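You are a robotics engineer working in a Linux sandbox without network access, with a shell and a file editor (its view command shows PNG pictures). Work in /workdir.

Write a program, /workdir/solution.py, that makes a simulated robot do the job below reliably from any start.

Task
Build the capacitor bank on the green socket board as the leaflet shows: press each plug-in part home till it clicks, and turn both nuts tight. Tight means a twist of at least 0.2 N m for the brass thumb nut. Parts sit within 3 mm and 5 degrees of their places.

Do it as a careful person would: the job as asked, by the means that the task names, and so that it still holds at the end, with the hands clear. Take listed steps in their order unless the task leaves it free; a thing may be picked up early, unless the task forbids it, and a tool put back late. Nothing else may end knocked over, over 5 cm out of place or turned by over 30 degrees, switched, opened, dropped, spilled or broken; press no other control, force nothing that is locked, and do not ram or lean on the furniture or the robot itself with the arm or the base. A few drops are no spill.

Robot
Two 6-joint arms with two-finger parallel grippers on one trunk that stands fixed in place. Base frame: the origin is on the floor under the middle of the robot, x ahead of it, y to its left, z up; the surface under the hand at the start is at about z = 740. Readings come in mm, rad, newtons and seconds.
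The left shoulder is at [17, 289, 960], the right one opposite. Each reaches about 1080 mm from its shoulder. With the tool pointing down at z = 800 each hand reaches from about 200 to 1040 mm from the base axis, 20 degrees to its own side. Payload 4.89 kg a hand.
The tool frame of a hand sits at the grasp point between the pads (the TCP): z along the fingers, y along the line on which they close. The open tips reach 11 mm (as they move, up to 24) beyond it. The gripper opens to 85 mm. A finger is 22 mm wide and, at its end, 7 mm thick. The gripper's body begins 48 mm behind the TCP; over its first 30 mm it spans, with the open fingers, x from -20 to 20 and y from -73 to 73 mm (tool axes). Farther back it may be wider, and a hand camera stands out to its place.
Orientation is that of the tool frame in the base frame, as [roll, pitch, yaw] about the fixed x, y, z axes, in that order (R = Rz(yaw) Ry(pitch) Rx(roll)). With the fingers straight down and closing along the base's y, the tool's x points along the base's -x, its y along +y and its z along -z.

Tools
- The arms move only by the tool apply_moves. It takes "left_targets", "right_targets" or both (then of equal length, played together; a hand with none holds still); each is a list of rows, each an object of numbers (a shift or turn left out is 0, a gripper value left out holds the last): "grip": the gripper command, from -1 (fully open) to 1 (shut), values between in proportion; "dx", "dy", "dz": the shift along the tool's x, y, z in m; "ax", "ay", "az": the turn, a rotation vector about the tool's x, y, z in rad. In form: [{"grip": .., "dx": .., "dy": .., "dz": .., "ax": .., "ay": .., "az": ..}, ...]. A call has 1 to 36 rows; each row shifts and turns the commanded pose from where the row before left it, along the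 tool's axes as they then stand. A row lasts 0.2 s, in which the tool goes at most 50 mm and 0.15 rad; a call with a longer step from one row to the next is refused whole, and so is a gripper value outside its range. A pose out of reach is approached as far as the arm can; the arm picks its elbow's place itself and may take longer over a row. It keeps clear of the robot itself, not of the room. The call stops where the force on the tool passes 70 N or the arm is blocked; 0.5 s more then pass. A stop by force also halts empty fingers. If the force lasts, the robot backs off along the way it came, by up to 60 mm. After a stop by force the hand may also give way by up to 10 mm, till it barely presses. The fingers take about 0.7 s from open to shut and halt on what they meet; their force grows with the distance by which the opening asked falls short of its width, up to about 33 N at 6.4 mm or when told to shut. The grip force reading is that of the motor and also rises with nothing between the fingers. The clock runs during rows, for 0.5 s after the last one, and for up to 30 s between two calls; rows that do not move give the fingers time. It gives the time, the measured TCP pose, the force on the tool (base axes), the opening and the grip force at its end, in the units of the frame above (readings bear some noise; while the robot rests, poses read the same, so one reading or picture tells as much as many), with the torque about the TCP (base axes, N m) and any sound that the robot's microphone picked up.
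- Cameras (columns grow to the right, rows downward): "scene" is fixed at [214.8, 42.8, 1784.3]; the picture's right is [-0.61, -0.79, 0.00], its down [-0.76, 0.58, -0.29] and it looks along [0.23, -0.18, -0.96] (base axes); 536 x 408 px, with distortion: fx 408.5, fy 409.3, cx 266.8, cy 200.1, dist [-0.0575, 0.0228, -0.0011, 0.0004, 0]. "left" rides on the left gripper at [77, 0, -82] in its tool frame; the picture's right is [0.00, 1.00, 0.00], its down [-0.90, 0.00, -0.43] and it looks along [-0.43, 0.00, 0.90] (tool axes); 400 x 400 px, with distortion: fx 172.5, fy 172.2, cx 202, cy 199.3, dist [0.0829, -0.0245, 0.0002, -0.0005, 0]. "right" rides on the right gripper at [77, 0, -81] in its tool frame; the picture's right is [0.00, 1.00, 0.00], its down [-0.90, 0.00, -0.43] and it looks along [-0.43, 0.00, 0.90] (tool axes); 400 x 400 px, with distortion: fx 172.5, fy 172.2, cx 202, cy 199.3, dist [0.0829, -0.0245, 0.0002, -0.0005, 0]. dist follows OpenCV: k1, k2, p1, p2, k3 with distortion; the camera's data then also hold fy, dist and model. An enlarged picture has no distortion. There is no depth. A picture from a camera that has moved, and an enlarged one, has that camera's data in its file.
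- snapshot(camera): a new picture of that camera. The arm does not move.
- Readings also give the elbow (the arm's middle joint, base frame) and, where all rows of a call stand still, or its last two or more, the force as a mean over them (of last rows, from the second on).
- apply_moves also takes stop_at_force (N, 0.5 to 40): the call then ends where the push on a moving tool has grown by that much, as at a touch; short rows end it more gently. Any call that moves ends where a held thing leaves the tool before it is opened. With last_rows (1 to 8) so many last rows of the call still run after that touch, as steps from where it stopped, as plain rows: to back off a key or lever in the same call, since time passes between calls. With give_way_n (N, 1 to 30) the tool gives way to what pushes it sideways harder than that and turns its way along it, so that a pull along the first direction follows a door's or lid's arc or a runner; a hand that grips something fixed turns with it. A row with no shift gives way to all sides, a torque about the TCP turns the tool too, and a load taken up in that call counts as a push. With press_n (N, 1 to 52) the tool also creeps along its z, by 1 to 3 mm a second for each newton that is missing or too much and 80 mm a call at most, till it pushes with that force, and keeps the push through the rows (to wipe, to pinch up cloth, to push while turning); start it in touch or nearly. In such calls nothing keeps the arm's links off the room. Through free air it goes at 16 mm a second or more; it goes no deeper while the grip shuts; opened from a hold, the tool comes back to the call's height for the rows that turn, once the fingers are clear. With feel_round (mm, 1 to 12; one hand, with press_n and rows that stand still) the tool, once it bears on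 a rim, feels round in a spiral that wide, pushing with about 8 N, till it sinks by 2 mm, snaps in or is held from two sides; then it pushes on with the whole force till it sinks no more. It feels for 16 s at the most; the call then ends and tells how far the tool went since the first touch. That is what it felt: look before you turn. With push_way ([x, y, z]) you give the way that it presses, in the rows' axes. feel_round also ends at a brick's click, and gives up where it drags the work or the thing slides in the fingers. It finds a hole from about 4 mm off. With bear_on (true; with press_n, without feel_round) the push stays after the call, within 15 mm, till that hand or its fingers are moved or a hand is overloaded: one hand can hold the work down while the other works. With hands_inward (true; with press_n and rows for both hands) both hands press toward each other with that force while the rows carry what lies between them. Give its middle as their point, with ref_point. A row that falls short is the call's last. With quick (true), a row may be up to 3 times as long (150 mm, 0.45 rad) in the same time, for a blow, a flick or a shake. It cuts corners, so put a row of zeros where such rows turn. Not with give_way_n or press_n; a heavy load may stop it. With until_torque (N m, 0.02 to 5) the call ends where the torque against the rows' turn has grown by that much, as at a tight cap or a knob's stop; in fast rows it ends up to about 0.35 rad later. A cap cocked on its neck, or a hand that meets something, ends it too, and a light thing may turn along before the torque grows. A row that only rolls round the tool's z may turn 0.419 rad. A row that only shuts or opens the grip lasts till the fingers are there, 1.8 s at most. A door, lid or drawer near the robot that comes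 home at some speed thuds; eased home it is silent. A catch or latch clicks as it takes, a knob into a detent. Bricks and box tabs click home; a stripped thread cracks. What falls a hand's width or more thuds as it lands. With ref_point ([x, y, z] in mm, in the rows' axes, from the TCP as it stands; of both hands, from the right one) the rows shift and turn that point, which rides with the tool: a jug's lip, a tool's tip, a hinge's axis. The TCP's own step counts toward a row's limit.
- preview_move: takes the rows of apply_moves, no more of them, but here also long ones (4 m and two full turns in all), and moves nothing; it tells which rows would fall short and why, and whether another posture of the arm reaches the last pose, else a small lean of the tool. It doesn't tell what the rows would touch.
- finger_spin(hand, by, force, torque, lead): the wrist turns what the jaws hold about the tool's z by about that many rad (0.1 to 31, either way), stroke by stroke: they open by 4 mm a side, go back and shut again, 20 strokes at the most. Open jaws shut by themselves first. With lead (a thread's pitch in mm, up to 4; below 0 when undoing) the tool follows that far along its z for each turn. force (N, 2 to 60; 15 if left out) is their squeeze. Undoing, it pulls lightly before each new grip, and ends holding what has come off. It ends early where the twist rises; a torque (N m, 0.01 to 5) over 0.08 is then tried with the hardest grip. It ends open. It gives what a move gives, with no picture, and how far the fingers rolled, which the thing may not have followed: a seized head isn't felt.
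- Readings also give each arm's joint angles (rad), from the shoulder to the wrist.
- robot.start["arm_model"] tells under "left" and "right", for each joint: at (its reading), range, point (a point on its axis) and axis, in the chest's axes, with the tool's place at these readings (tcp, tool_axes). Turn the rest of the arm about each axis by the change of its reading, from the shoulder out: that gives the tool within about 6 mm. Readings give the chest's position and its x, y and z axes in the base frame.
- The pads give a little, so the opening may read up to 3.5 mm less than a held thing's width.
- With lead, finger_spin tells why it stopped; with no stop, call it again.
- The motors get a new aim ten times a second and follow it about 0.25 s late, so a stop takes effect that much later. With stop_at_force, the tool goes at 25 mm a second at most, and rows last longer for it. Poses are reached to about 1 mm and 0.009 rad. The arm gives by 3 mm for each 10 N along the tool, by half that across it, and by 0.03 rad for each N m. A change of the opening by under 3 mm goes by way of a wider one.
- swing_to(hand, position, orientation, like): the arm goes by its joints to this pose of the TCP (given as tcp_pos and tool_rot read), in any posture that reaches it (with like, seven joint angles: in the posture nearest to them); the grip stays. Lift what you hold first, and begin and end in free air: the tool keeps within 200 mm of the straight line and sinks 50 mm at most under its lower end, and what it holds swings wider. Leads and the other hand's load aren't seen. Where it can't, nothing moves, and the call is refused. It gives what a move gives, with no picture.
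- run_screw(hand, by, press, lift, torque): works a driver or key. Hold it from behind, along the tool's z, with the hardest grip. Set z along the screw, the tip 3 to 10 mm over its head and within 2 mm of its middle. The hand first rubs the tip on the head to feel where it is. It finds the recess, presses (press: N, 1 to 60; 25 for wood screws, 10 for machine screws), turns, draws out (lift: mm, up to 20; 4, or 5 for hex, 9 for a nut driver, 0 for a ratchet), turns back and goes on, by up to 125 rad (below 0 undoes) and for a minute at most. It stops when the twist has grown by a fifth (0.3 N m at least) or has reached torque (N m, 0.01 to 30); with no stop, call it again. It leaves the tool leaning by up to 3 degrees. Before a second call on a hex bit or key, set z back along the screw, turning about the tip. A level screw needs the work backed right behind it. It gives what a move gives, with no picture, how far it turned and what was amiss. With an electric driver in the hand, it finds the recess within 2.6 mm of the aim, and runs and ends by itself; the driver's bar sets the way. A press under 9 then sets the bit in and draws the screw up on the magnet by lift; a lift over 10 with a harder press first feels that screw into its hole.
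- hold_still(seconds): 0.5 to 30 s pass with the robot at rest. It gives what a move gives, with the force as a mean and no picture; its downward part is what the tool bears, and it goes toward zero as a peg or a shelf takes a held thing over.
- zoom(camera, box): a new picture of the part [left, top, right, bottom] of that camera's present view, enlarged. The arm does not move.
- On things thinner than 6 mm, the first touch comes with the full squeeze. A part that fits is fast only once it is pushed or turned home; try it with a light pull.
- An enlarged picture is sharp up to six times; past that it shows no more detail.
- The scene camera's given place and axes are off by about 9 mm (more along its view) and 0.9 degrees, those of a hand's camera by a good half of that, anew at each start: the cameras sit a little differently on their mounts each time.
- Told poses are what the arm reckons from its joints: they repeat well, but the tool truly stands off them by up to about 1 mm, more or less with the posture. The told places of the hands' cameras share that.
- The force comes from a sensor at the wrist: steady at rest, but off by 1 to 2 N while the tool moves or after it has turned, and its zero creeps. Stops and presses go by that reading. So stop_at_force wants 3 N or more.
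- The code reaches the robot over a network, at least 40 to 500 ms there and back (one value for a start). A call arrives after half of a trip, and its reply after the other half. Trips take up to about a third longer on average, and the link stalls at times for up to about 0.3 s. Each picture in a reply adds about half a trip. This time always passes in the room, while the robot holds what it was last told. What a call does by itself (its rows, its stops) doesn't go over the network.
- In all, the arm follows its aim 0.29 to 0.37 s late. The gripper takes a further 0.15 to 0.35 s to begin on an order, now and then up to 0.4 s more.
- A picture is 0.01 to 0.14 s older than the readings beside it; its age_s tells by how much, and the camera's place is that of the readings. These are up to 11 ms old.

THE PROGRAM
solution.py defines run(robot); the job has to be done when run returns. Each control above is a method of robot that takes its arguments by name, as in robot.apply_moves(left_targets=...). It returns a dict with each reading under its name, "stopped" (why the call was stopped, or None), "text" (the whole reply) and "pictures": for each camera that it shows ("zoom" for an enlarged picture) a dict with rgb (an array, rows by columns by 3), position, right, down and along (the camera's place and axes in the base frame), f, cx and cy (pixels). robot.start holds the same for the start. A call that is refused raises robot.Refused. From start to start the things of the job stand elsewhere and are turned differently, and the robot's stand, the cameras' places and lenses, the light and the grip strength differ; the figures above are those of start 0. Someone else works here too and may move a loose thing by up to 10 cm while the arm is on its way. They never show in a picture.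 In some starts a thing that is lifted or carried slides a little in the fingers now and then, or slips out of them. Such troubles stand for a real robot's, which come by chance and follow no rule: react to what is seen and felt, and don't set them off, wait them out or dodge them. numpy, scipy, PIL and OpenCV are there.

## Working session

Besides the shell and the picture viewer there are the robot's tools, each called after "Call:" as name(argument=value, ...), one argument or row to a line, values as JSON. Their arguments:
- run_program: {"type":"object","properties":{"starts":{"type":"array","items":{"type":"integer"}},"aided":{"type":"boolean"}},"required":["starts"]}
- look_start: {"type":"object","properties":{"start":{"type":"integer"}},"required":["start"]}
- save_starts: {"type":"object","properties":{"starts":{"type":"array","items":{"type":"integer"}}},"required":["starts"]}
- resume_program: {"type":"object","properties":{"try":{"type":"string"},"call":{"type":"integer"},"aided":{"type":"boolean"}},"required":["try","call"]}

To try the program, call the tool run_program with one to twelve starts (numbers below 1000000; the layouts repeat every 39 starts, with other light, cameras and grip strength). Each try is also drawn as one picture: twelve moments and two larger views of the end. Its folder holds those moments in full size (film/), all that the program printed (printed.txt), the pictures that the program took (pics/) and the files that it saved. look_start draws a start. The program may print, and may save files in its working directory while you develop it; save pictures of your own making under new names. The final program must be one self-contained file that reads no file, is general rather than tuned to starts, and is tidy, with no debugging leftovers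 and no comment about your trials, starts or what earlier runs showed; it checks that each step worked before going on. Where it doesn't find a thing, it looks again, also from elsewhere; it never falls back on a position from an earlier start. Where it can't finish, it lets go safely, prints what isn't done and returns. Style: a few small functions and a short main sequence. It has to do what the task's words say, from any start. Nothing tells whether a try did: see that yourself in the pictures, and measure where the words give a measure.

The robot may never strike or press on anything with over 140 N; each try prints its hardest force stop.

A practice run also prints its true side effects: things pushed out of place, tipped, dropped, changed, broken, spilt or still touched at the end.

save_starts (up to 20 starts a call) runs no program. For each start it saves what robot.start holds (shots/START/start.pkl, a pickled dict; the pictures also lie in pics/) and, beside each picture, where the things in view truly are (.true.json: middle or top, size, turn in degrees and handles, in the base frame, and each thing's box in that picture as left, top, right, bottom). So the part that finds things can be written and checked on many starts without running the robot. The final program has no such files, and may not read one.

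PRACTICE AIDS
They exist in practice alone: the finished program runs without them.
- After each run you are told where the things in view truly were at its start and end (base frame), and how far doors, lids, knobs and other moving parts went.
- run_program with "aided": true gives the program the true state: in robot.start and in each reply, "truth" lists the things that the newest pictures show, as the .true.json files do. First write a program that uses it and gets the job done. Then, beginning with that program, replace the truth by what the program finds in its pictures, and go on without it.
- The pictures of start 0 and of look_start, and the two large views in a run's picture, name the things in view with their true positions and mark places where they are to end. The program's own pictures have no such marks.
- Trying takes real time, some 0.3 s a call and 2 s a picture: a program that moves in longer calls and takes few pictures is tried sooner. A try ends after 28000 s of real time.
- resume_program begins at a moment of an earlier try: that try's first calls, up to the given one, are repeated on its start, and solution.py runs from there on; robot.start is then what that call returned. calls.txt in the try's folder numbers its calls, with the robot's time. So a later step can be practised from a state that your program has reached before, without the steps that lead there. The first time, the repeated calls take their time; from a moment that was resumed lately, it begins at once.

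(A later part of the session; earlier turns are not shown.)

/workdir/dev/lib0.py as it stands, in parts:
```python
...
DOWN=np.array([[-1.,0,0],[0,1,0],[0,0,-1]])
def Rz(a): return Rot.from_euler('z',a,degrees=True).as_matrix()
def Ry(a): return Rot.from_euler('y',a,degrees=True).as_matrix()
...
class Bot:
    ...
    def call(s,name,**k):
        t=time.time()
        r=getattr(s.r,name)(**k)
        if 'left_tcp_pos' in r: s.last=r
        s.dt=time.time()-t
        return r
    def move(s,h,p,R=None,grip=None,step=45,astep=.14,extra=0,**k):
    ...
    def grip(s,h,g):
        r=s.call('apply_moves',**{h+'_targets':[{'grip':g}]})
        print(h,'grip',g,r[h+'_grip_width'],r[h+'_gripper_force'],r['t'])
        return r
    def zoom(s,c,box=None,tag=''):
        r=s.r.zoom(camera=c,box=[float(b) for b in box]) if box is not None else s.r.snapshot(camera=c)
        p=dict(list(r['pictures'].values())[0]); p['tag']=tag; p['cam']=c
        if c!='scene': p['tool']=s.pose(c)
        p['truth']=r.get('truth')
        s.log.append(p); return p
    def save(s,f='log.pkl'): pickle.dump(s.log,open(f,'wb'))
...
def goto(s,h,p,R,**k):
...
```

```bash
cd /workdir; cat dev/ba.py dev/ba3.py dev/meas.py dev/m.py; cat dev/surv.py
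```

```text
import sys; sys.path.insert(0,'/workdir/dev')
from lib0 import *
from scipy.optimize import least_squares
from scipy import ndimage as ndi
L=pickle.load(open('runs/006_start1/log.pkl','rb'))
def blobs(p,rpx):
    g=p['rgb'].max(axis=2).astype(np.float32)
    k=int(rpx*4)|1
    bg=cv2.morphologyEx(cv2.GaussianBlur(g,(0,0),.7),cv2.MORPH_CLOSE,cv2.getStructuringElement(cv2.MORPH_ELLIPSE,(k,k)))
    d=1-g/np.maximum(bg,30)
    lab,n=ndi.label(d>.5)
    out=[]
    for i,sl in enumerate(ndi.find_objects(lab)):
        m=lab==i+1
        if 0.3<m.sum()/(np.pi*rpx**2)<3:
            w=np.clip(d-.35,0,None)*ndi.binary_dilation(m); out.append(ndi.center_of_mass(w)[::-1])
    return np.array(out)
H0=np.array([[x,-20+y,758] for y in np.arange(-2.5,3)*28 for x in (606,634)]+[[562,-20+y,758] for y in (35,55,-32,-68)],float)
def cam(p,c):
    t,R=p['tool']; q=dict(p)
    dR=R@Rot.from_rotvec(c[3:]).as_matrix()@R.T
    for k in('right','down','along'): q[k]=dR@p[k]
    q['position']=p['position']+R@c[:3]; return q
def back(p,uv,z):
    uv=np.atleast_2d(uv)
    d=np.outer((uv[:,0]-p['cx'])/p['f'],p['right'])+np.outer((uv[:,1]-p['cy'])/p['f'],p['down'])+p['along']
    return p['position']+d*((z-p['position'][2])/d[:,2])[:,None]
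if __name__=='__main__':
  B=[p for p in L if p['tag']=='board']
  for p in B:
    t,R=p['tool']
    print(p['cam'],R.T@(p['position']-t),R.T@p['along'],p['f'],p['cx'],p['cy'])
    p['b']=blobs(p,1.7*p['f']/290)
  P=back(B[0],B[0]['b'],758); print(P[(abs(P[:,0]-600)<60)&(abs(P[:,1]+20)<90)])
  obs=[]
  for i,p in enumerate(B):
    uv=proj(p,H0); b=p['b']
    best=max((((np.linalg.norm((uv+s)[:,None]-b[None],axis=2).min(1)<5).sum(),tuple(s)) for s in b-uv[5] if np.linalg.norm(s)<18))
    D=np.linalg.norm((uv+best[1])[:,None]-b[None],axis=2)
    idx=np.where(D.min(1)<7)[0]; obs.append((idx,b[D.argmin(1)[idx]])); print(best)
  def res(x):
    H=x[12:].reshape(-1,3)
    return np.concatenate([(proj(cam(p,x[:6] if p['cam']=='left' else x[6:12]),H[o[0]])-o[1]).ravel() for p,o in zip(B,obs)])
  r=least_squares(res,np.r_[np.zeros(12),H0.ravel()],x_scale='jac')
  print(r.x[:3],np.degrees(r.x[3:6]),r.x[6:9],np.degrees(r.x[9:12])); print(r.x[12:].reshape(-1,3)); print(np.std(r.fun))
  k=0
  for o in obs:
    e=r.fun[k:k+2*len(o[0])].reshape(-1,2);k+=2*len(o[0]); print(len(e),e.mean(0),e.std(0))
  np.save('dev/cal1.npy',r.x[:12])
import sys; sys.path.insert(0,'/workdir/dev')
from ba import *
a=np.radians(25.4)
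MR=np.array([[0,1,0],[-np.cos(a),0,-np.sin(a)],[-np.sin(a),0,np.cos(a)]]).T; MT=np.array([77,0,-81.6])
L2=pickle.load(open('runs/007_start1/log.pkl','rb'))
H0=np.array([[x,-20+y,762] for y in np.arange(-2.5,3)*28 for x in (606,634)]+[[562,-20+y,762] for y in (42,62,-34,-70)],float)
for mode in('tcp',):
  def conv(p):
    p=dict(p)
    if p['cam']=='scene': return p
    if mode=='cam':
        Rc=np.c_[p['right'],p['down'],p['along']]; R=Rc@MR.T; t=p['position']-R@MT; p['tool']=(t,R)
    else:
        t,R=p['tool']; p['position']=t+R@MT; p['right'],p['down'],p['along']=(R@MR).T
    return p
  B=[conv(p) for p in L2+L if p['tag']=='board']
  obs=[]
  for i,p in enumerate(B):
    uv=proj(p,H0); k=p['f']/np.linalg.norm(p['position']-H0[5]); b=blobs(p,1.7*k)
    best=max((((np.linalg.norm((uv+s)[:,None]-b[None],axis=2).min(1)<3*k).sum(),tuple(s)) for s in b-uv[5] if np.linalg.norm(s)<13*k))
    D=np.linalg.norm((uv+best[1])[:,None]-b[None],axis=2)
    idx=np.where(D.min(1)<3*k)[0]; obs.append((idx,b[D.argmin(1)[idx]],k))
  def res(x):
    H=x[12:].reshape(-1,3)
    return np.concatenate([(proj(cam(p,x[:6] if p['cam']=='left' else x[6:12]),H[o[0]])-o[1]).ravel()/o[2] for p,o in zip(B,obs)])
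  r=least_squares(res,np.r_[np.zeros(12),H0.ravel()],x_scale='jac')
  print(mode,r.x[:3],np.degrees(r.x[3:6]),r.x[6:9],np.degrees(r.x[9:12])); print(r.x[12:].reshape(-1,3)); print(np.std(r.fun))
  k=0
  for o,p in zip(obs,B):
    e=r.fun[k:k+2*len(o[0])].reshape(-1,2);k+=2*len(o[0]); m=e.mean(0);print(p['cam'],len(e),m,m[0]*p['right']+m[1]*p['down'],e.std(0))
pickle.dump([cam(conv(p),r.x[:6] if p['cam']=='left' else r.x[6:12]) for p in L+L2 if p['cam']!='scene'],open('dev/L1.pkl','wb'))
import sys; sys.path.insert(0,'/workdir/dev')
from lib0 import *
L=pickle.load(open('dev/L1.pkl','rb'))
def rect(p,o,u,v,ru,rv,s=8,grid=5):
    a=np.arange(ru[0],ru[1],1/s); b=np.arange(rv[0],rv[1],1/s)
    P=np.array(o)+a[None,:,None]*np.array(u)+b[:,None,None]*np.array(v)
    uv=proj(p,P.reshape(-1,3)).reshape(len(b),len(a),2).astype(np.float32)
    im=cv2.remap(p['rgb'],uv,None,cv2.INTER_CUBIC)[:,:,::-1].copy()
    ov=im.copy()
    for x in range(int(np.ceil(ru[0]/grid)*grid),int(ru[1]),grid):
        X=int((x-ru[0])*s); cv2.line(ov,(X,0),(X,im.shape[0]),(255,0,255),1); 
        if x%(2*grid)==0: cv2.putText(im,str(x),(X+1,10),0,.35,(255,255,0),1);cv2.putText(ov,str(x),(X+1,10),0,.35,(255,255,0),1)
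    for y in range(int(np.ceil(rv[0]/grid)*grid),int(rv[1]),grid):
        Y=int((y-rv[0])*s); cv2.line(ov,(0,Y),(im.shape[1],Y),(255,0,255),1); 
        if y%(2*grid)==0: cv2.putText(im,str(y),(0,Y-1),0,.35,(255,255,0),1);cv2.putText(ov,str(y),(0,Y-1),0,.35,(255,255,0),1)
    return cv2.addWeighted(im,.65,ov,.35,0)
def tag(t): return [p for p in L if p['tag']==t]
def mont(ims,cols,name='a'):
    H=max(i.shape[0] for i in ims); W=max(i.shape[1] for i in ims); rows=(len(ims)+cols-1)//cols
    M=np.zeros((rows*H,cols*W,3),np.uint8)
    for k,i in enumerate(ims): M[k//cols*H:k//cols*H+i.shape[0],k%cols*W:k%cols*W+i.shape[1]]=i
    cv2.imwrite(f'/workdir/view/{name}.png',M)
def d(a): return np.array([np.cos(np.radians(a)),np.sin(np.radians(a)),0])
if __name__=='__main__':
    r=(-30,30); Z=[0,0,-1]
    ims=[rect(tag('sensor')[0],[704,13,756],d(3),d(-87),r,r),
     rect(tag('cap')[0],[354,87,760],d(67),d(-23),r,r),
     rect(tag('res')[1],np.array([566,-261,753])-7*d(51),d(141),Z,r,r),
     rect(tag('res')[0],[566,-261,766],d(141),d(51),r,r),
     rect(tag('nut')[0],[782,-192,758],d(90),d(0),r,r),
     rect(tag('nut')[1],[782,-192,749],d(90),Z,r,r),
     rect(tag('post')[0],[620,-120.5,790],d(90),Z,r,(-35,45),6),
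     rect(tag('bar')[0],np.array([483,-78,760])+100*d(-81),d(99),d(9),r,r),
     ]
    mont(ims,4)
    B=tag('board')
    mont([rect(B[0],[600,-20.5,762],d(90),d(0),(-130,130),(-70,70),4,10),rect(B[1],[600,-20.5,750],d(90),d(0),(-130,130),(-70,70),4,10),rect(B[2],[600,-20.5,750],d(90),d(0),(-130,130),(-70,70),4,10),rect(B[4],[600,-20.5,762],d(90),d(0),(-130,130),(-70,70),4,10)],2,'b')
import sys,cv2,numpy as np
# usage: m.py out cols scale files...
out=sys.argv[1]; cols=int(sys.argv[2]); sc=float(sys.argv[3]); fs=sys.argv[4:]
ims=[cv2.imread(f) for f in fs]
ims=[cv2.resize(i,None,fx=sc,fy=sc,interpolation=cv2.INTER_CUBIC if sc>1 else cv2.INTER_AREA) for i in ims]
H=max(i.shape[0] for i in ims); W=max(i.shape[1] for i in ims)
rows=(len(ims)+cols-1)//cols
M=np.zeros((rows*H,cols*W,3),np.uint8)
for k,i in enumerate(ims):
    cv2.putText(i,fs[k].split('/')[-1][:-4],(3,12),0,0.4,(255,0,255),1)
    M[k//cols*H:k//cols*H+i.shape[0],k%cols*W:k%cols*W+i.shape[1]]=i
cv2.imwrite('/workdir/view/'+out+'.png',M)
import json,glob,pickle,collections
allt=collections.defaultdict(list)
for s in range(39):
    T={}
    for c in ('scene','left','right'):
        for t in json.load(open(f'shots/{s}/pics/000_{c}.true.json'))['things']:
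            T[(t['name'],tuple(t['centre']))]=t
    d=pickle.load(open(f'shots/{s}/start.pkl','rb'))
    line=[]
    for (n,c),t in T.items():
        allt[n].append((s,t))
for n,l in allt.items():
    print('==',n,len(l))
    if 'patch' in n: continue
    cur=None;ln=''
    for s,t in l:
        if n in('antistatic pad',) and s>8: break
        if s!=cur: ln+=('\n' if 'capac' in n or 'pad' in n else ' |')+f'{s}:'; cur=s
        c=t['centre']; ln+=f" ({c[0]:.0f},{c[1]:.0f},{c[2]:.0f} y{t.get('yaw',0):.0f} t{t.get('tilt')})"
    print(ln)
```

View /workdir/start0/pics/000_scene.png

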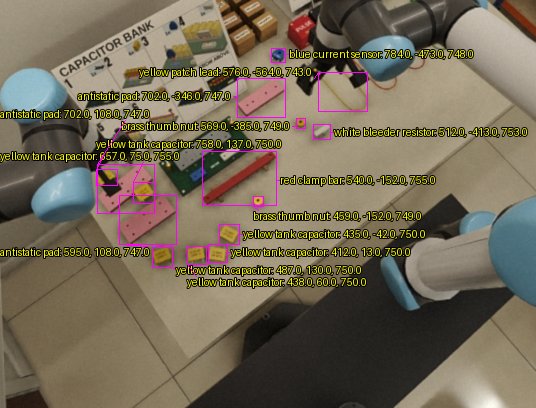

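```bash
cd /workdir; ls view runs/006_start1 runs/007_start1 runs/007_start1/pics | head -150; cat dev/e3.py; cat dev/e5.py; cat shots/1/pics/000_scene.true.json | head -c 2500
```

```text
runs/006_start1:
calls.txt
film
film.png
log.pkl
pics
printed.txt
solution.py

runs/007_start1:
calls.txt
film
film.png
log.pkl
pics
printed.txt
solution.py

runs/007_start1/pics:
000_left.json
000_left.png
000_right.json
000_right.png
000_scene.json
000_scene.png
003_left.json
003_left.png
005_left.json
005_left.png
008_left.json
008_left.png
010_left.json
010_left.png
012_left.json
012_left.png
015_left.json
015_left.png
017_left.json
017_left.png
019_left.json
019_left.png
022_left.json
022_left.png
024_left.json
024_left.png
026_left.json
026_left.png
028_left.json
028_left.png
031_left.json
031_left.png
033_left.json
033_left.png
035_left.json
035_left.png
037_left.json
037_left.png
040_left.json
040_left.png
042_left.json
042_left.png
047_left.json
047_left.png
048_zoom.json
048_zoom.png
052_left.json
052_left.png
053_zoom.json
053_zoom.png
057_left.json
057_left.png
058_zoom.json
058_zoom.png
061_left.json
061_left.png
062_zoom.json
062_zoom.png
067_left.json
067_left.png
068_zoom.json
068_zoom.png
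071_left.json
071_left.png
072_zoom.json
072_zoom.png
078_right.json
078_right.png
079_zoom.json
079_zoom.png
082_right.json
082_right.png
083_zoom.json
083_zoom.png
087_right.json
087_right.png
088_zoom.json
088_zoom.png
092_right.json
092_right.png
093_zoom.json
093_zoom.png
097_right.json
097_right.png
098_zoom.json
098_zoom.png
102_right.json
102_right.png
103_zoom.json
103_zoom.png
110_left.json
110_left.png
112_left.json
112_left.png
115_zoom.json
115_zoom.png
118_zoom.json
118_zoom.png
121_right.json
121_right.png
122_zoom.json
122_zoom.png
124_right.json
124_right.png
126_left.json
126_left.png
128_zoom.json
128_zoom.png
131_left.json
131_left.png
132_zoom.json
132_zoom.png
136_right.json
136_right.png
137_zoom.json
137_zoom.png

view:
a.png
b.png
scene0.png
scene12.png
scene18.png
scene24.png
scene30.png
scene36.png
scene6.png
a_=np.radians(25.4)
MR=np.array([[0,1,0],[-np.cos(a_),0,-np.sin(a_)],[-np.sin(a_),0,np.cos(a_)]]).T; MT=np.array([77,0,-81.6])
def show(b,h,tag):
    r=b.r.snapshot(camera=h); p=r['pictures'][h]
    Rc=np.c_[p['right'],p['down'],p['along']]; R=Rc@MR.T; t=p['position']-R@MT
    print(tag,'tcp',b.last[h+'_tcp_pos'],b.last[h+'_tool_rot'],'cam',t,np.degrees(Rot.from_matrix(R@DOWN.T).as_rotvec()),[k for k in r],r.get('t'))
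def run(robot):
    b=Bot(robot)
    b.goto('right',[500,-300,1000],DOWN)
    b.goto('left',[500,100,900],DOWN); show(b,'left','a')
    for i in range(2):
        b.call('hold_still',seconds=1); show(b,'left','hold')
    for i in range(3):
        b.call('apply_moves',left_targets=[{'dx':0.}]); show(b,'left','zero')
    for i in range(5):
        b.call('apply_moves',left_targets=[{'dy':0.0005}]); show(b,'left','dy.5')
    for i in range(4):
        b.call('apply_moves',left_targets=[{'dx':0.02*(-1)**i}]); show(b,'left','dx20')
    for i in range(3):
        b.call('apply_moves',left_targets=[{'dx':0.02},{'dx':-0.02},{'dx':0.},{'dx':0.}]); show(b,'left','dx+-')
    for h,o in (('left','right'),('right','left')):
        b.goto(o,[450,350 if o=='left' else -350,1000],DOWN)
        for p,yaw,t in (([520,-20,900],0,0),([520,-100,880],0,0),([470,60,900],0,0),([600,-10,860],70,0),([600,-40,860],-70,0),([560,-20,980],0,0)):
            b.goto(h,p,Rz(yaw)@DOWN@Ry(t)); b.call('hold_still',seconds=.5)
            q=b.last; pic=robot.snapshot(camera=h)['pictures'][h]
            uv=proj(pic,[[x,y,762] for x in (555,640) for y in (-100,60)])
            lo,hi=uv.min(0),uv.max(0); c=(lo+hi)/2; s=(hi-lo).max()/2+8
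            b.zoom(h,[c[0]-s,c[1]-s,c[0]+s,c[1]+s],'board')
    b.save()
    b.goto('right',[450,-250,950],Rz(90)@DOWN@Ry(-45),)
    b.grip('right',-.35)
    d=np.array([np.cos(np.radians(-23)),np.sin(np.radians(-23)),0])
    R=Rz(157)@DOWN
    c=np.array([354,87,750.])+d*11   # H=1
    b.grip('left',-.35)
    b.goto('left',c+[0,0,80],R); b.zoom('left',tag='pre')
    b.goto('left',c+[0,0,15],R); b.zoom('left',tag='pre')
    print(b.grip('left',1)['text'])
    b.goto('left',c+[0,0,100],R); b.zoom('left',[110,160,290,340],tag='held')
    RA=Rz(-90)@DOWN@Ry(-45); RB=Rz(90)@DOWN@Ry(-45)
    pA=np.array([430,0,880.])
    b.goto('left',pA,RA); b.zoom('left',[110,160,290,340],tag='held')
    cap0=pA+RA[:,2]*15+RA[:,0]*1
    pB=cap0-RB[:,2]*(16+22.3)
    b.goto('right',pB-RB[:,2]*40,RB); b.zoom('right',tag='hand'); b.zoom('scene',[180,150,360,290])
    r=b.move('right',pB,RB,step=10,stop_at_force=6); print(r['text']); b.zoom('right',tag='hand')
    print(b.grip('right',1)['text']); b.zoom('left',tag='hand'); b.zoom('scene',[180,150,360,290])
    print(b.grip('left',-.35)['text'])
    b.move('left',pA-RA[:,2]*60,RA); b.zoom('left',tag='hand'); b.zoom('right',[110,160,290,340],tag='held')
    b.goto('left',[450,300,950],DOWN)
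    b.goto('right',[620,50,762+12+38.3],Rz(90)@DOWN); b.zoom('right',tag='hover'); b.zoom('right',[110,110,290,290],tag='hover')
    b.save()
def brief(r,h,tag=''):
    extra=[l for l in r['text'].split('\n') if not any(l.startswith(k) for k in('left','right','chest','t:'))]
    print(tag,r['t'],r[h+'_tcp_pos'],r[h+'_tool_rot'],r[h+'_force'],r[h+'_grip_width'],r['stopped'],extra)
def run(robot):
    b=Bot(robot)
    def mv(tag,rows,**k):
        r=b.call('apply_moves',right_targets=rows,**k); brief(r,'right',tag); return r
    for ox,oy in ((0,0),(1.5,0),(2.5,0),(3.5,0),(-2,0),(-3,0),(0,2),(0,3)):
        mv('side',[{'dx':ox/1000,'dy':oy/1000},{'dx':0.}])
        mv(f'down {ox} {oy}',[{'dz':.002}]*4+[{'dz':0.}])
        mv('up',[{'dz':-.004}]*2+[{'dx':-ox/1000,'dy':-oy/1000}])
    mv('side',[{'dx':.003,'dy':.001},{'dx':0.}])
    mv('feel',[{'dx':0.}]*2,press_n=16,feel_round=4,)
    mv('still',[{'dx':0.}]*2)
    b.zoom('right',[110,110,290,290])
    mv('press',[{'dx':0.}]*6,press_n=20)
    mv('still',[{'dx':0.}]*2)
    mv('open',[{'grip':-.2}])
    b.zoom('right',[110,110,290,290])
    mv('up',[{'dz':-.025}]*2)
    b.zoom('right',[110,110,290,290])
{"time_s": 0.0, "things": [{"name": "red clamp bar", "centre": [483.0, -78.0, 755.0], "size": [228.0, 22.0, 10.0], "yaw": -81.0, "tilt": 0, "foot_top_z": [750.0, 760.0], "box": [246, 205, 332, 228]}, {"name": "yellow tank capacitor", "centre": [363.0, 156.0, 750.0], "size": [20.0, 42.0, 40.0], "yaw": 124.0, "tilt": 90, "foot_top_z": [740.0, 760.0], "box": [188, 254, 209, 275]}, {"name": "yellow tank capacitor", "centre": [440.0, 64.0, 750.0], "size": [20.0, 42.0, 40.0], "yaw": -93.0, "tilt": 90, "foot_top_z": [740.0, 760.0], "box": [226, 224, 245, 244]}, {"name": "yellow tank capacitor", "centre": [354.0, 87.0, 750.0], "size":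 [20.0, 42.0, 40.0], "yaw": -23.0, "tilt": 90, "foot_top_z": [740.0, 760.0], "box": [216, 257, 235, 277]}, {"name": "yellow tank capacitor", "centre": [317.0, 199.0, 750.0], "size": [20.0, 42.0, 40.0], "yaw": -72.0, "tilt": 90, "foot_top_z": [740.0, 760.0], "box": [173, 270, 193, 291]}, {"name": "yellow tank capacitor", "centre": [732.0, 295.0, 750.0], "size": [20.0, 42.0, 40.0], "yaw": -46.0, "tilt": 90, "foot_top_z": [740.0, 760.0]}, {"name": "yellow tank capacitor", "centre": [707.0, 142.0, 750.0], "size": [20.0, 42.0, 40.0], "yaw": 165.0, "tilt": 90, "foot_top_z": [740.0, 760.0], "box": [197, 130, 216, 147]}, {"name": "blue current sensor", "centre": [704.0, 13.0, 748.0], "size": [34.0, 16.0, 42.0], "yaw": -177.0, "tilt": 90, "foot_top_z": [740.0, 756.0], "box": [246, 132, 262, 145]}, {"name": "white bleeder resistor", "centre": [566.0, -261.0, 753.0], "size": [48.0, 14.0, 27.0], "yaw": 141.0, "tilt": 0, "foot_top_z": [740.0, 766.0], "box": [348, 177, 362, 194]}, {"name": "brass thumb nut", "centre": [782.0, -192.0, 749.0], "size": [26.0, 26.0, 18.0], "yaw": -73.0, "tilt": 0, "foot_top_z": [740.0, 758.0], "box": [322, 106, 332, 116]}, {"name": "brass thumb nut", "centre": [762.0, -260.0, 749.0], "size": [26.0, 26.0, 18.0], "yaw": 77.0, "tilt": 0, "foot_top_z": [740.0, 758.0], "box": [346, 113, 356, 123]}, {"name": "antistatic pad", "centre": [545.0, 208.0, 747.0], "size": [140.0, 56.0, 15.0], "yaw": -90.0, "tilt": 0, "foot_top_z": [740.0, 755.0], "box": [167, 184, 208, 206]}, {"name": "antistatic pad", "centre": [648.0, 210.0, 747.0], "size": [140.0, 56.0, 15.0], "yaw": -94.0, "tilt": 0, "foot_top_z": [740.0, 755.0], "box": [196, 149, 208, 166]}, {"name": "socket board", "centre": [600.0, -20.0, 778.0], "size": [240.0, 120.0, 76.0], "yaw": -90.0, "tilt": 0, "foot_top_z":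 [740.0, 816.0], "box": [221, 153, 311, 197]}, {"name": "bar 
```

View /workdir/view/scene0.png

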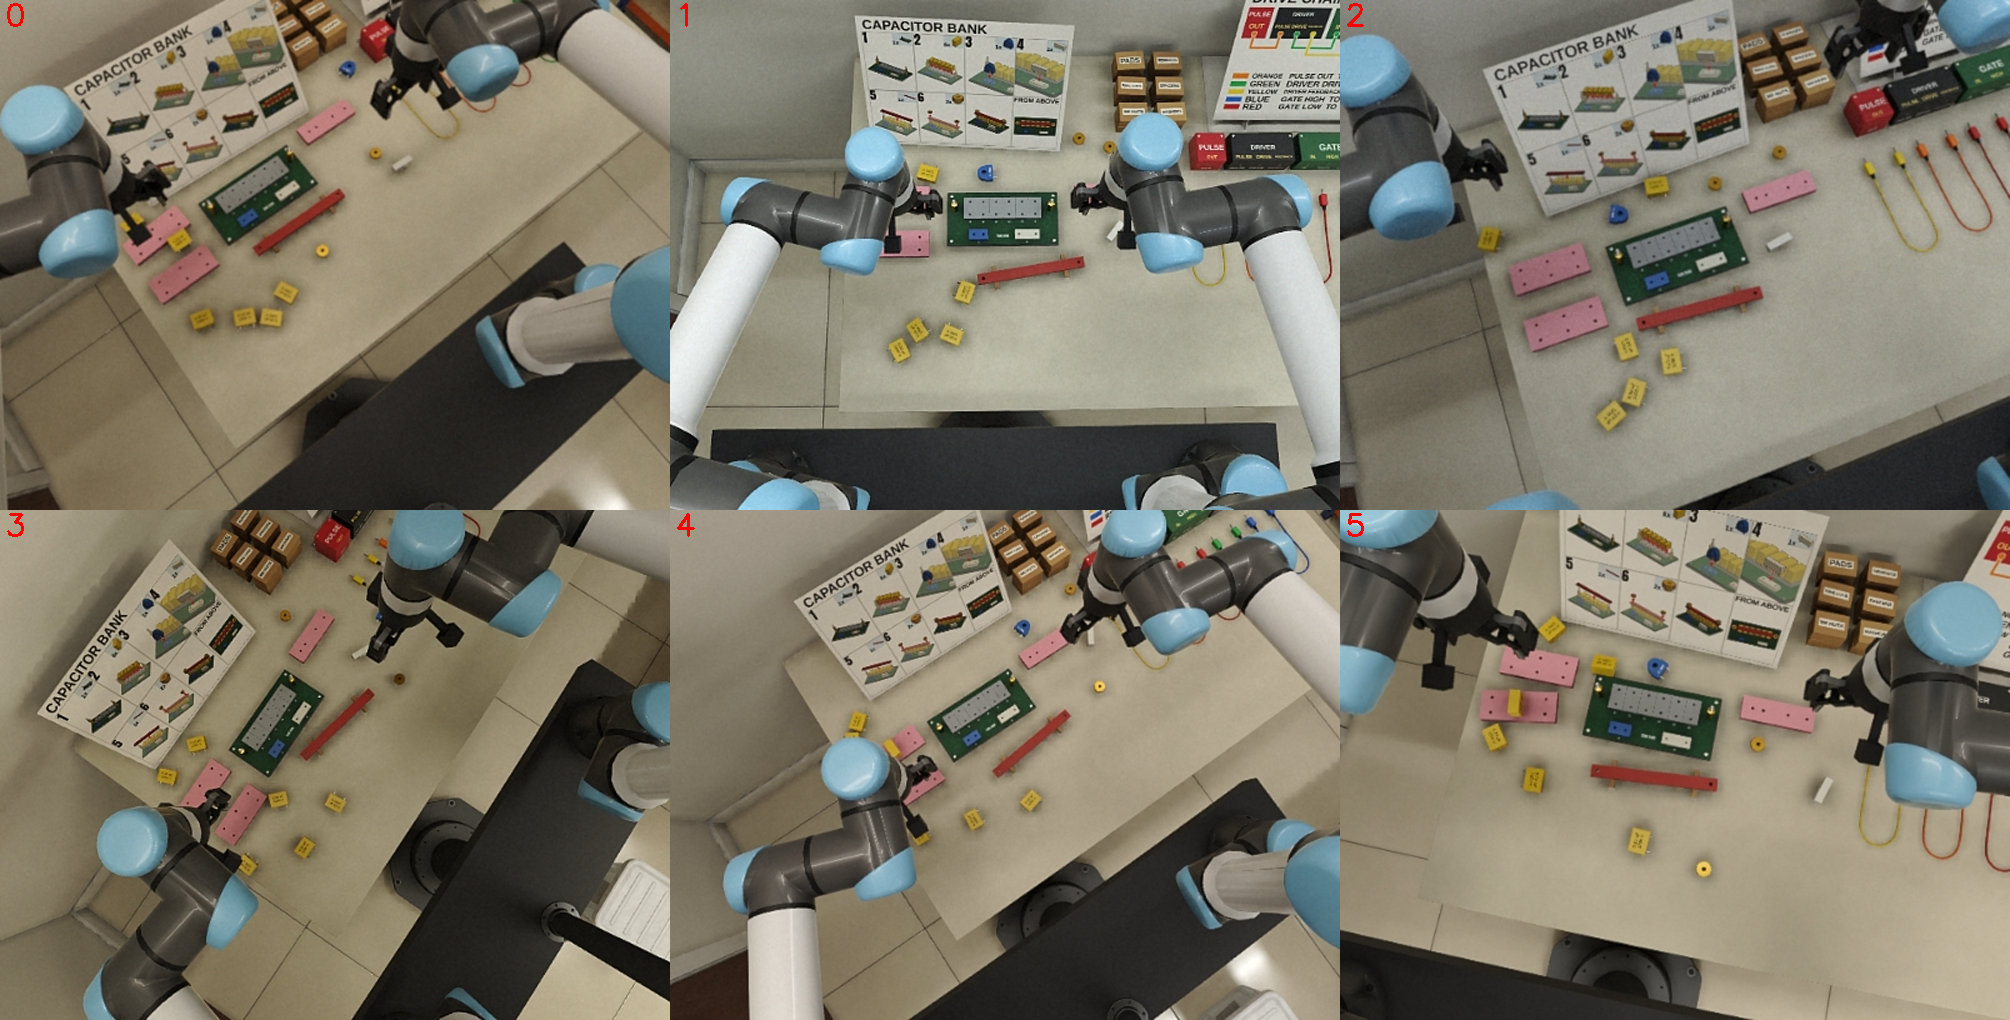

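```bash
cd /workdir; python3 dev/surv.py | cut -c1-3000; cat dev/mont.py
```

```text
== red clamp bar 39
 |0: (540,-152,755 y-91 t0) |1: (483,-78,755 y-81 t0) |2: (490,27,755 y-95 t0) |3: (575,-97,755 y-102 t0) |4: (523,-179,755 y-84 t0) |5: (538,3,755 y-85 t0) |6: (532,10,755 y-92 t0) |7: (591,71,755 y-91 t0) |8: (581,-89,755 y-90 t0) |9: (542,53,755 y-87 t0) |10: (491,-21,755 y-90 t0) |11: (545,24,755 y-89 t0) |12: (517,-78,755 y-98 t0) |13: (431,53,755 y-69 t0) |14: (538,-58,755 y-93 t0) |15: (541,-14,755 y-95 t0) |16: (462,-19,755 y-88 t0) |17: (493,-84,755 y-94 t0) |18: (541,54,755 y-90 t0) |19: (530,98,755 y-90 t0) |20: (543,46,755 y-89 t0) |21: (470,36,755 y-82 t0) |22: (480,-20,755 y-99 t0) |23: (469,-84,755 y-91 t0) |24: (593,5,755 y-87 t0) |25: (496,-53,755 y-90 t0) |26: (538,50,755 y-96 t0) |27: (543,-3,755 y-93 t0) |28: (491,26,755 y-92 t0) |29: (493,-13,755 y-88 t0) |30: (439,-26,755 y-81 t0) |31: (478,-20,755 y-90 t0) |32: (578,80,755 y-90 t0) |33: (592,26,755 y-91 t0) |34: (435,-4,755 y-109 t0) |35: (543,37,755 y-92 t0) |36: (543,-23,755 y-89 t0) |37: (532,-42,755 y-94 t0) |38: (536,56,755 y-82 t0)
== yellow tank capacitor 234

0: (657,75,755 y179 t56) (435,-42,750 y115 t90) (412,13,750 y52 t90) (487,130,750 y-15 t90) (758,137,750 y178 t90) (438,60,750 y144 t90)
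1: (363,156,750 y124 t90) (440,64,750 y-93 t90) (354,87,750 y-23 t90) (317,199,750 y-72 t90) (732,295,750 y-46 t90) (707,142,750 y165 t90)
2: (419,102,750 y79 t90) (736,22,750 y90 t90) (469,175,750 y-90 t90) (389,179,750 y-4 t90) (372,233,750 y-69 t90) (743,344,750 y4 t90)
3: (843,238,750 y-69 t90) (473,187,750 y-1 t90) (475,56,750 y96 t90) (827,133,750 y139 t90) (588,131,750 y137 t90) (566,292,750 y-96 t90)
4: (797,133,750 y-140 t90) (451,31,750 y86 t90) (409,-100,750 y14 t90) (768,177,750 y-120 t90) (692,101,767 y-87 t0) (493,153,750 y-93 t90)
5: (422,2,750 y88 t90) (618,276,767 y-80 t0) (490,218,750 y-86 t90) (779,255,750 y-125 t90) (549,306,750 y-52 t90) (729,138,754 y1 t64)
6: (433,208,750 y-147 t90) (847,245,751 y148 t85) (474,-52,750 y86 t90) (645,304,750 y174 t90) (421,306,750 y-76 t90) (785,-79,750 y53 t90)
7: (489,134,750 y146 t90) (445,73,750 y157 t90) (833,272,750 y0 t90) (832,318,750 y-178 t90) (724,355,767 y-45 t0) (827,180,750 y-175 t90)
8: (788,59,750 y127 t90) (646,183,767 y-90 t0) (597,76,750 y-165 t90) (822,185,750 y-6 t90) (849,231,750 y43 t90) (575,123,750 y156 t90)
9: (437,56,750 y178 t90) (736,-3,750 y-168 t90) (795,347,750 y-93 t90) (855,259,750 y42 t90) (514,288,750 y120 t90) (467,201,750 y106 t90)
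10: (369,188,750 y55 t90) (378,62,750 y-131 t90) (771,222,750 y-79 t90) (595,233,750 y-8 t90) (689,-28,750 y-4 t90) (442,225,750 y33 t90)
11: (424,193,750 y-79 t90) (469,38,750 y29 t90) (488,157,750 y-108 t90) (779,237,750 y-93 t90) (835,287,751 y-86 t82) (743,87,750 y-13 t90)
12: (394,128,750 y128 t90) (512,212,750 y33 t90) (647,88,750 y-79 t90) (773,-99,750 y-8 t90) (773,89,750 y59 t90) (744,231,750 y-179 t90)
13: (444,246,750 y33 t90) (545,258,767 y-90 t0) (601,346,750 y165 t90) (716,267,750 y162 t90) (445,300,750 y-81 t90) (731,353,750 y-146 t90)
14: (375,55,750 y-112 t90) (590,159,767 y-92 t0) (456,108,750 y-158 t90) (754,-48,750 y-88 t90) (634,145,755 y-2 t47) (671,225,750 y-12 t90)
15: (846,300,750 y34 t90) (555,161,750 y71 t90) (526,229,750 y19 t90) (803,261,755 y-126 t43) (457,38,750 y-72 t90) (764,234,750 y82 t90)
16: (369,183,750 y-36 t90) (428,151,750 y-160 t90) (352,-33,750 y122 t90) (699,189,750 y-139 t90) (706,65,750 y39 t90) (813,278,750 y122 t90)
17: (395,69,750 y88 t90) (378,146,750 y89 t90) (742,132,750 y171 t90) (698,239,750 y-58 t90) (427,125,750 y20 t90) (623,239,754 y-87 t61)
18: (795,320,750 y-95 t90) (473,46,750 y-98 t90) (444,198,750 y122 t90) (774,83,750 y-22 t90) (523,343,750 y-21 t90) (492,298,750 y157 t90)
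19: (527,278,750 y152 t90) (509,371,750 y180 t90) (521,-136,750 y-149 t90) (817,359,750 y-17 t90) (453,161,750 y-58 t90) (759,59,750 y-24 t90)
20: (473,101,750 y-170 t90) (470,313,750 y-12 t90) (451,20,750 y170 t90) (397,197,750 y-45 t90) (791,179,750 y-14 t90) (792,97,750 y161 t90)
21: (475,241,750 y94 t90) (602,323,750 y11 t90) (401,216,750 y15 t90) (787,309,750 y-167 t90) (347,78,750 y63 t90) (414,304,750 y33 t90)
22: (335,85,750 y-48 t90) (366,-78,750 y148 t90) (528,161,767 y-88 t0) (428,108,750 y-65 t90) (695,111,750 y120 t90) (737,227,750 y-52 t90)
23: (510,217,767 y141 t0) (442,114,750 y61 t90) (335,99,750 y-22 t90) (604,198,754 y176 t62) (685,44,750 y77 t90) (735,171,750 y-56 t90)
24: (679,256,763 y95 t14) (686,183,755 y-48 t56) (883,303,750 y-47 t90) (497,224,750 y-76 t90) (787,237,755 y178 t60) (445,312,750 y-5 t90)
25: (416,35,750 y-27 t90) (420,101,750 y-127 t90) (396,238,750 y152 t90) (810,246,750 y168 t90) (704,175,750 y85 t90) (589,151,750 y-112 t90)
26: (418,227,750 y-150 t90) (476,3,750 y-58 t90) (748,39,750 y67 t90) (702,331,767 y-88 t0) (762,108,750 y-66 t90) (422,139,750 y-111 t90)
27: (434,-44,750 y-170 t90) (539,226,750 y-92 t90) (429,230,750 y-132 t90) (442,119,750 y-123 t90) (485,207,750 y-145 t90) (778,0,750 y31 t90)
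28: (416,57,750 y-92 t90) (719,117,750 y-57 t90) (360,136,750 y-16 t90) (719,301,750 y69 t90) (453,159,750 y50 t90) (679,169,750 y-44 t90)
29: (431,193,750 y28 t90) (371,33,750 y-110 t90) (415,-181,750 y-2 t90) (717,171,750 y-88 t90) (610,166,755 y180 t53) (753,231,750 y95 t90)
30: (338,146,750 y79 t90) (730,152,755 y5 t59) (388,202,750 y17 t90) (773,295,750 y-91 t90) (523,79,754 y-180 t61) (614,293,750 y148 t90)
31: (393,169,750 y-146 t90) (787,221,750 y154 t90) (487,176,750 y68 t90) (747,272,750 y-82 t90) (330,3,750 y-153 t90) (736,37,750 y-6 t90)
32: (522,124,750 y-54 t90) (560,309,750 y90 t90) (504,346,750 y163 t90) (466,238,750 y-168 t90) (808,306,750 y27 t90) (797,109,750 y105 t90)
33: (544,325,750 y153 t90) (790,260,750 y-10 t90) (469,360,750 y152 t90) (519,158,750 y70 t90) (697,395,750 y-164 t90) (553,41,750 y120 t90)
34: (582,328,750 y2 t90) (715,-31,750 y-127 t90) (342,181,750 y47 t90) (719,84,750 y-35 t90) (418,234,750 y99 t90) (352,83,750 y-49 t90)
35: (416,79,750 y90 t90) (521,186,750 y-88 t90) (447,-2,750 y-98 t90) (765,161,750 y149 t90) (664,207,754 y-172 t61) (799,43,750 y-164 t90)
36: (749,-48,750 y-101 t90) (487,-89,750 y126 t90) (631,147,754 y-2 t61) (455,52,750 y-93 t90) (747,68,750 y-99 t90) (792,205,750 y175 t90)
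37: (422,113,750 y173 t90) (460,-151,750 y113 t90) (496,202,750 y43 t90) (763,224,750 y141 t90) (745,35,750 y63 t90) (652,153,750 y-24 t90)
38: (453,35,750 y93 t90) (775,75,750 y121 t90) (392,208,750 y-6 t90) (802,228,750 y-4 t90) (481,284,750 y-51 t90) (789,-99,750 y136 t90)
== blue current sensor 39
 |0: (784,-473,748 y18 t90) |1: (704,13,748 y-177 t90) |2: (712,110,748 y-26 t90) |3: (630,-387,748 y6 t90) |4: (776,-326,748 y16 t90) |5: (743,40,748 y158 t90) |6: (417,-276,748 y-106 t90) |7: (834,-79,748 y-140 t90) |8: (621,-284,748 y-2 t90) |9: (628,-249,748 y-42 t90) |10: (566,-305,748 y147 t90) |11: (674,-311,748 y114 t90) |12: (633,-297,748 y-123 t90) |13: (573,-283,748 y142 t90) |14: (615,-422,748 y-180 t90) |15: (759,-14,748 y91 t90) |16: (715,-64,748 y-141 t90) |17: (722,-116,748 y148 t90) |18: (558,-180,748 y151 t90) |19: (742,-52,748 y49 t90) |20: (618,-206,748 y123 t90) |21: (704,-40,748 y41 t90) |22: (724,-230,748 y153 t90) |23: (572,-397,748 y-104 t90) |24: (546,-176,748 y23 t90) |25: (700,75,748 y-121 t90) |26: (537,-110,748 y-130 t90) |27: (624,-286,748 y116 t90) |28: (521,-268,748 y5 t90) |29: (688,-361,748 y76 t90) |30: (453,-309,748 y-175 t90) |31: (586,-370,748 y155 t90) |32: (631,-147,748 y149 t90) |33: (704,-128,748 y165 t90) |34: (493,-196,748 y-130 t90) |35: (703,-317,748 y161 t90) |36: (428,6,748 y-56 t90) |37: (501,-264,748 y-87 t90) |38: (591,-333,748 y96 t90)
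== white bleeder resistor 39
 |0: (512,-413,753 y88 t0) |1: (566,-261,753 y141 t0) |2: (555,-152,753 y98 t0) |3: (625,-275,753 y-115 t0) |4: (662,-450,753 y147 t0) |5: (576,-298,753 y-19 t0) |6: (669,-181,756 y-125 t14) |7: (660,-105,753 y112 t0) |8: (641,-350,753 y9 t0) |9: (415,-95,753 y104 t0) |10: (509,-201,753 y45 t0) |11: (539,-181,753 y169 t0) |12: (534,-251,753 y-140 t0) |13: (808,-189,753 y-180 t0) |14: (539,-230,753 y-68 t0) |15: (553,-168,753 y-151 t0) |16: (334,-133,753 y-70 t0) |17: (426,-172,753 y2 t0) |18: (628,-138,753 y-66 t0) |19: (561,-175,753 y-169 t0) |20: (568,-309,753 y-115 t0) |21: (405,-37,753 y75 t0) |22: (719,-93,753 y21 t0) |23: (585,-294,753 y134 t0) |24: (518,-19,753 y-65 t0) |25: (524,-258,753 y122 t0) |26: (411,-61,753 y-148 t0) |27: (754,-262,753 y-108 t0) |28: (594,-149,753 y-147 t0) |29: (500,-214,753 y73 t0) |30: (593,-211,753 y-125 t0) |31: (453,-176,753 y0 t0) |32: (853,-162,753 y-63 t0) |33: (657,-175,753 y92 t0) |34: (570,-199,753 y159 t0) |35: (487,-122,753 y-54 t0) |36: (627,-255,753 y-111 t0) |37: (586,-230,753 y51 t0) |38: (485,-136,753 y-84 t0)
== brass thumb nut 78
 |0: (569,-385,749 y-6 t0) (459,-152,749 y-72 t0) |1: (782,-192,749 y-73 t0) (762,-260,749 y77 t0) |2: (727,-228,749 y-42 t0) (707,-86,749 y-125 t0) |3: (513,-273,749 y60 t0) (835,-251,749 y-151 t0) |4: (794,-485,749 y-75 t0) (546,-394,749 y-37 t0) |5: (398,-115,749 y16 t0) (637,-169,749 y153 t0) |6: (805,-278,749 y-24 t0) (709,-302,749 y15 t0) |7: (825,-131,749 y6 t0) (744,-286,749 y103 t0) |8: (459,-156,749 y-2 t0) (690,-238,749 y46 t0) |9: (783,95,749 y112 t0) (596,-141,749 y134 t0) |10: (412,-206,749 y-53 t0) (385,-148,749 y-53 t0) |11: (776,-191,749 y43 t0) (604,-172,749 y117 t0) |12: (430,-129,749 y-8 t0) (767,-167,749 y78 t0) |13: (498,-142,749 y52 t0) (419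,-202,749 y51 t0) |14: (594,-246,749 y-52 t0) (768,-175,749 y-27 t0) |15: (428,103,749 y171 t0) (807,-272,749 y63 t0) |16: (378,-279,749 y-8 t0) (578,-248,749 y-144 t0) |17: (471,-384,749 y9 t0) (416,-15,749 y120 t0) |18: (534,-261,749 y-79 t0) (426,-98,749 y130 t0) |19: (784,-192,749 y151 t0) (479,-80,749 y141 t0) |20: (504,-114,749 y163 t0) (759,-12,749 y91 t0) |21: (524,-201,749 y115 t0) (744,-323,749 y7 t0) |22: (551,-207,749 y107 t0) (503,-259,749 y-118 t0) |23: (716,-266,749 y-96 t0) (366,-41,749 y151 t0) |24: (798,151,749 y78 t0) (639,-156,749 y-164 t0) |25: (380,-23,749 y-150 t0) (709,-112,749 y-99 t0) |26: (525,-176,749 y126 t0) (768,-302,749 y-97 t0) |27: (544,-235,749 y101 t0) (452,-132,749 y-53 t0) |28: (432,-7,749 y77 t0) (532,-180,749 y38 t0) |29: (340,-109,749 y-131 t0) (367,-44,749 y-41 t0) |30: (693,52,749 y-80 t0) (549,-314,749 y-67 t0) |31: (488,-298,749 y176 t0) (421,-75,749 y-79 t0) |32: (480,-6,749 y-122 t0) (823,-284,749 y153 t0) |33: (563,-221,749 y-128 t0) (576,-125,749 y64 t0) |34: (492,-280,749 y-5 t0) (576,-138,749 y60 t0) |35: (624,-178,749 y-122 t0) (545,-189,749 y39 t0) |36: (714,-372,749 y159 t0) (538,-222,749 y-108 t0) |37: (757,-351,749 y71 t0) (444,-237,749 y-81 t0) |38: (509,-198,749 y-65 t0) (594,-208,749 y-49 t0)
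== antistatic pad 98

0: (595,108,747 y-90 t0) (702,108,747 y-86 t0) (702,-346,747 y-90 t0)
1: (545,208,747 y-90 t0) (648,210,747 y-94 t0) (652,-246,747 y-90 t0)
2: (652,258,747 y-90 t0)
3: (645,208,747 y-90 t0) (752,208,747 y-90 t0) (752,-246,747 y-90 t0)
4: (595,108,747 y-90 t0) (702,-346,747 y-90 t0) (692,101,747 y-87 t0)
5: (702,-196,747 y-90 t0)
6: (628,-193,747 y-61 t0) (581,257,747 y-79 t0) (702,258,747 y-90 t0)
7: (752,-146,747 y-90 t0) (645,308,747 y-90 t0) (747,316,747 y-91 t0)
8: (646,183,747 y-90 t0) (752,158,747 y-90 t0) (752,-296,747 y-90 t0)
== yellow patch lead 15
== yellow patch plug 28
== socket board 19
 |1: (600,-20,778 y-90 t0) |3: (700,-20,778 y-90 t0) |8: (700,-70,778 y-90 t0) |10: (600,-20,778 y-90 t0) |12: (650,-70,778 y-90 t0) |13: (600,30,778 y-90 t0) |15: (650,30,778 y-90 t0) |16: (600,-20,778 y-90 t0) |17: (600,-70,778 y-90 t0) |21: (600,30,778 y-90 t0) |22: (600,-20,778 y-90 t0) |23: (600,-70,778 y-90 t0) |25: (600,-20,778 y-90 t0) |28: (600,30,778 y-90 t0) |30: (600,-20,778 y-90 t0) |31: (600,-20,778 y-90 t0) |34: (600,30,778 y-90 t0) |35: (650,30,778 y-90 t0) |37: (650,-70,778 y-90 t0)
== bar rest 16
 |1: (483,-78,745 y-81 t0) |3: (575,-97,745 y-102 t0) |4: (523,-179,745 y-84 t0) |8: (581,-89,745 y-90 t0) |15: (541,-14,745 y-95 t0) |16: (462,-19,745 y-88 t0) |17: (493,-84,745 y-94 t0) |21: (470,36,745 y-82 t0) |22: (480,-20,745 y-99 t0) |23: (469,-84,745 y-91 t0) |25: (496,-53,745 y-90 t0) |28: (491,26,745 y-92 t0) |30: (439,-26,745 y-81 t0) |32: (578,80,745 y-90 t0) |35: (543,37,745 y-92 t0) |37: (532,-42,745 y-94 t0)
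== small parts carton 19
 |2: (825,-342,785 y-88 t0) (825,-258,785 y-90 t0) (825,-342,755 y-93 t0) |5: (875,-258,785 y-90 t0) |9: (875,-258,785 y-90 t0) |10: (825,-308,785 y-90 t0) (825,-308,755 y-88 t0) |13: (825,-258,785 y-90 t0) |17: (825,-358,785 y-90 t0) |18: (875,-342,785 y-88 t0) |20: (875,-258,785 y-90 t0) |24: (925,-258,785 y-90 t0) |26: (875,-258,785 y-90 t0) |29: (825,-308,785 y-90 t0) (825,-392,785 y-88 t0) (825,-308,755 y-88 t0) |31: (825,-308,785 y-90 t0) |34: (825,-258,785 y-90 t0) |36: (875,-308,785 y-90 t0)
import pickle,sys,numpy as np,cv2
def load(s): return pickle.load(open(f'/workdir/shots/{s}/start.pkl','rb'))
for g in range(0,39,6):
    ims=[]
    for s in range(g,g+6):
        if s<39:
            im=load(s)['pictures']['scene']['rgb'].copy()
        else: im=np.zeros_like(im)
        im=cv2.resize(im,(670,510),interpolation=cv2.INTER_CUBIC)
        cv2.putText(im,str(s),(5,25),0,1,(255,0,0),2)
        ims.append(im)
    M=np.vstack([np.hstack(ims[:3]),np.hstack(ims[3:])])
    cv2.imwrite(f'/workdir/view/scene{g}.png',M[:,:,::-1])
```

```bash
cd /workdir; cat > dev/e6.py <<'EOF'
def brief(r,h,tag=''):
    extra=[l for l in r['text'].split('\n') if not any(l.startswith(k) for k in('left','right','chest','t:'))]
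    print(tag,r['t'],r[h+'_tcp_pos'],np.round(np.degrees(r[h+'_tool_rot']),2),r[h+'_force'],r[h+'_moment'],r[h+'_grip_width'],r['stopped'],extra)
def run(robot):
    b=Bot(robot); h='right'
    def mv(tag,rows,**k):
        r=b.call('apply_moves',right_targets=rows,**k); brief(r,'right',tag); return r
    b.goto('left',[620,250,900],Rz(-90)@DOWN@Ry(-45))
    R=Rz(99)@DOWN   # bar long axis along tool x
    b.goto(h,[483,-78,880],R); b.grip(h,.1)
    b.goto(h,[483,-78,800],R); b.move(h,[483,-78,775.5],R,step=8,stop_at_force=8)
    brief(b.grip(h,1),h,'shut')
    b.move(h,[483,-78,860],R); b.zoom(h,tag='held')
    R=Rz(90)@DOWN
    b.goto(h,[620,-20.5,865],R); b.move(h,[620,-20.5,820+25.5],R,extra=2); b.zoom(h,tag='hover'); b.zoom('left',tag='hover')
    b.zoom(h,[162,0,242,80],tag='hover');b.zoom('left',[140,60,260,180],tag='hover')
    for ox,oy,oa in ((0,0,0),(1.5,0,0),(-1.5,0,0),(0,1.5,0),(0,-1.5,0),(0,0,1),(0,0,-1),(0,3,0),(3,0,0)):
        mv('side',[{'dx':ox/1000,'dy':oy/1000,'az':np.radians(oa)},{'dx':0.}])
        mv(f'down {ox} {oy} {oa}',[{'dz':.002}]*6+[{'dz':0.}])
        mv('up',[{'dz':-.004}]*3+[{'az':-np.radians(oa)},{'dx':-ox/1000,'dy':-oy/1000}])
    mv('feel',[{'dx':0.}]*2,press_n=10,feel_round=3,)
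    b.zoom(h,tag='set'); b.zoom('left',[140,60,260,180],tag='set')
    mv('open',[{'grip':.1}])
    mv('up',[{'dz':-.03}]*3)
    b.zoom('left',[140,60,260,180],tag='set')
    R=DOWN
    b.goto(h,[782,-192,880],R); b.grip(h,0.)
    b.goto(h,[782,-192,800],R); b.move(h,[782,-192,770],R,step=8,stop_at_force=8)
    brief(b.grip(h,1),h,'shut')
    b.move(h,[782,-192,870],R); b.zoom(h,[110,160,290,340],tag='nut')
    b.goto(h,[620,-122.5,870],R); b.move(h,[620,-122.5,816+30+3],R,extra=2); b.zoom(h,[110,160,290,340],tag='nut');b.zoom('left',[160,60,240,140],tag='nut')
    mv('feel',[{'dx':0.}]*2,press_n=8,feel_round=3,)
    b.zoom('left',[160,60,240,140],tag='nut')
    for i in range(5):
        r=b.call('finger_spin',hand=h,by=31,lead=1,torque=.3); brief(r,h,'spin'); print(b.dt)
        b.zoom('left',[160,60,240,140],tag='nut')
    b.save()
EOF
cat dev/lib0.py dev/e6.py > solution.py
```

```text
(no output)
```

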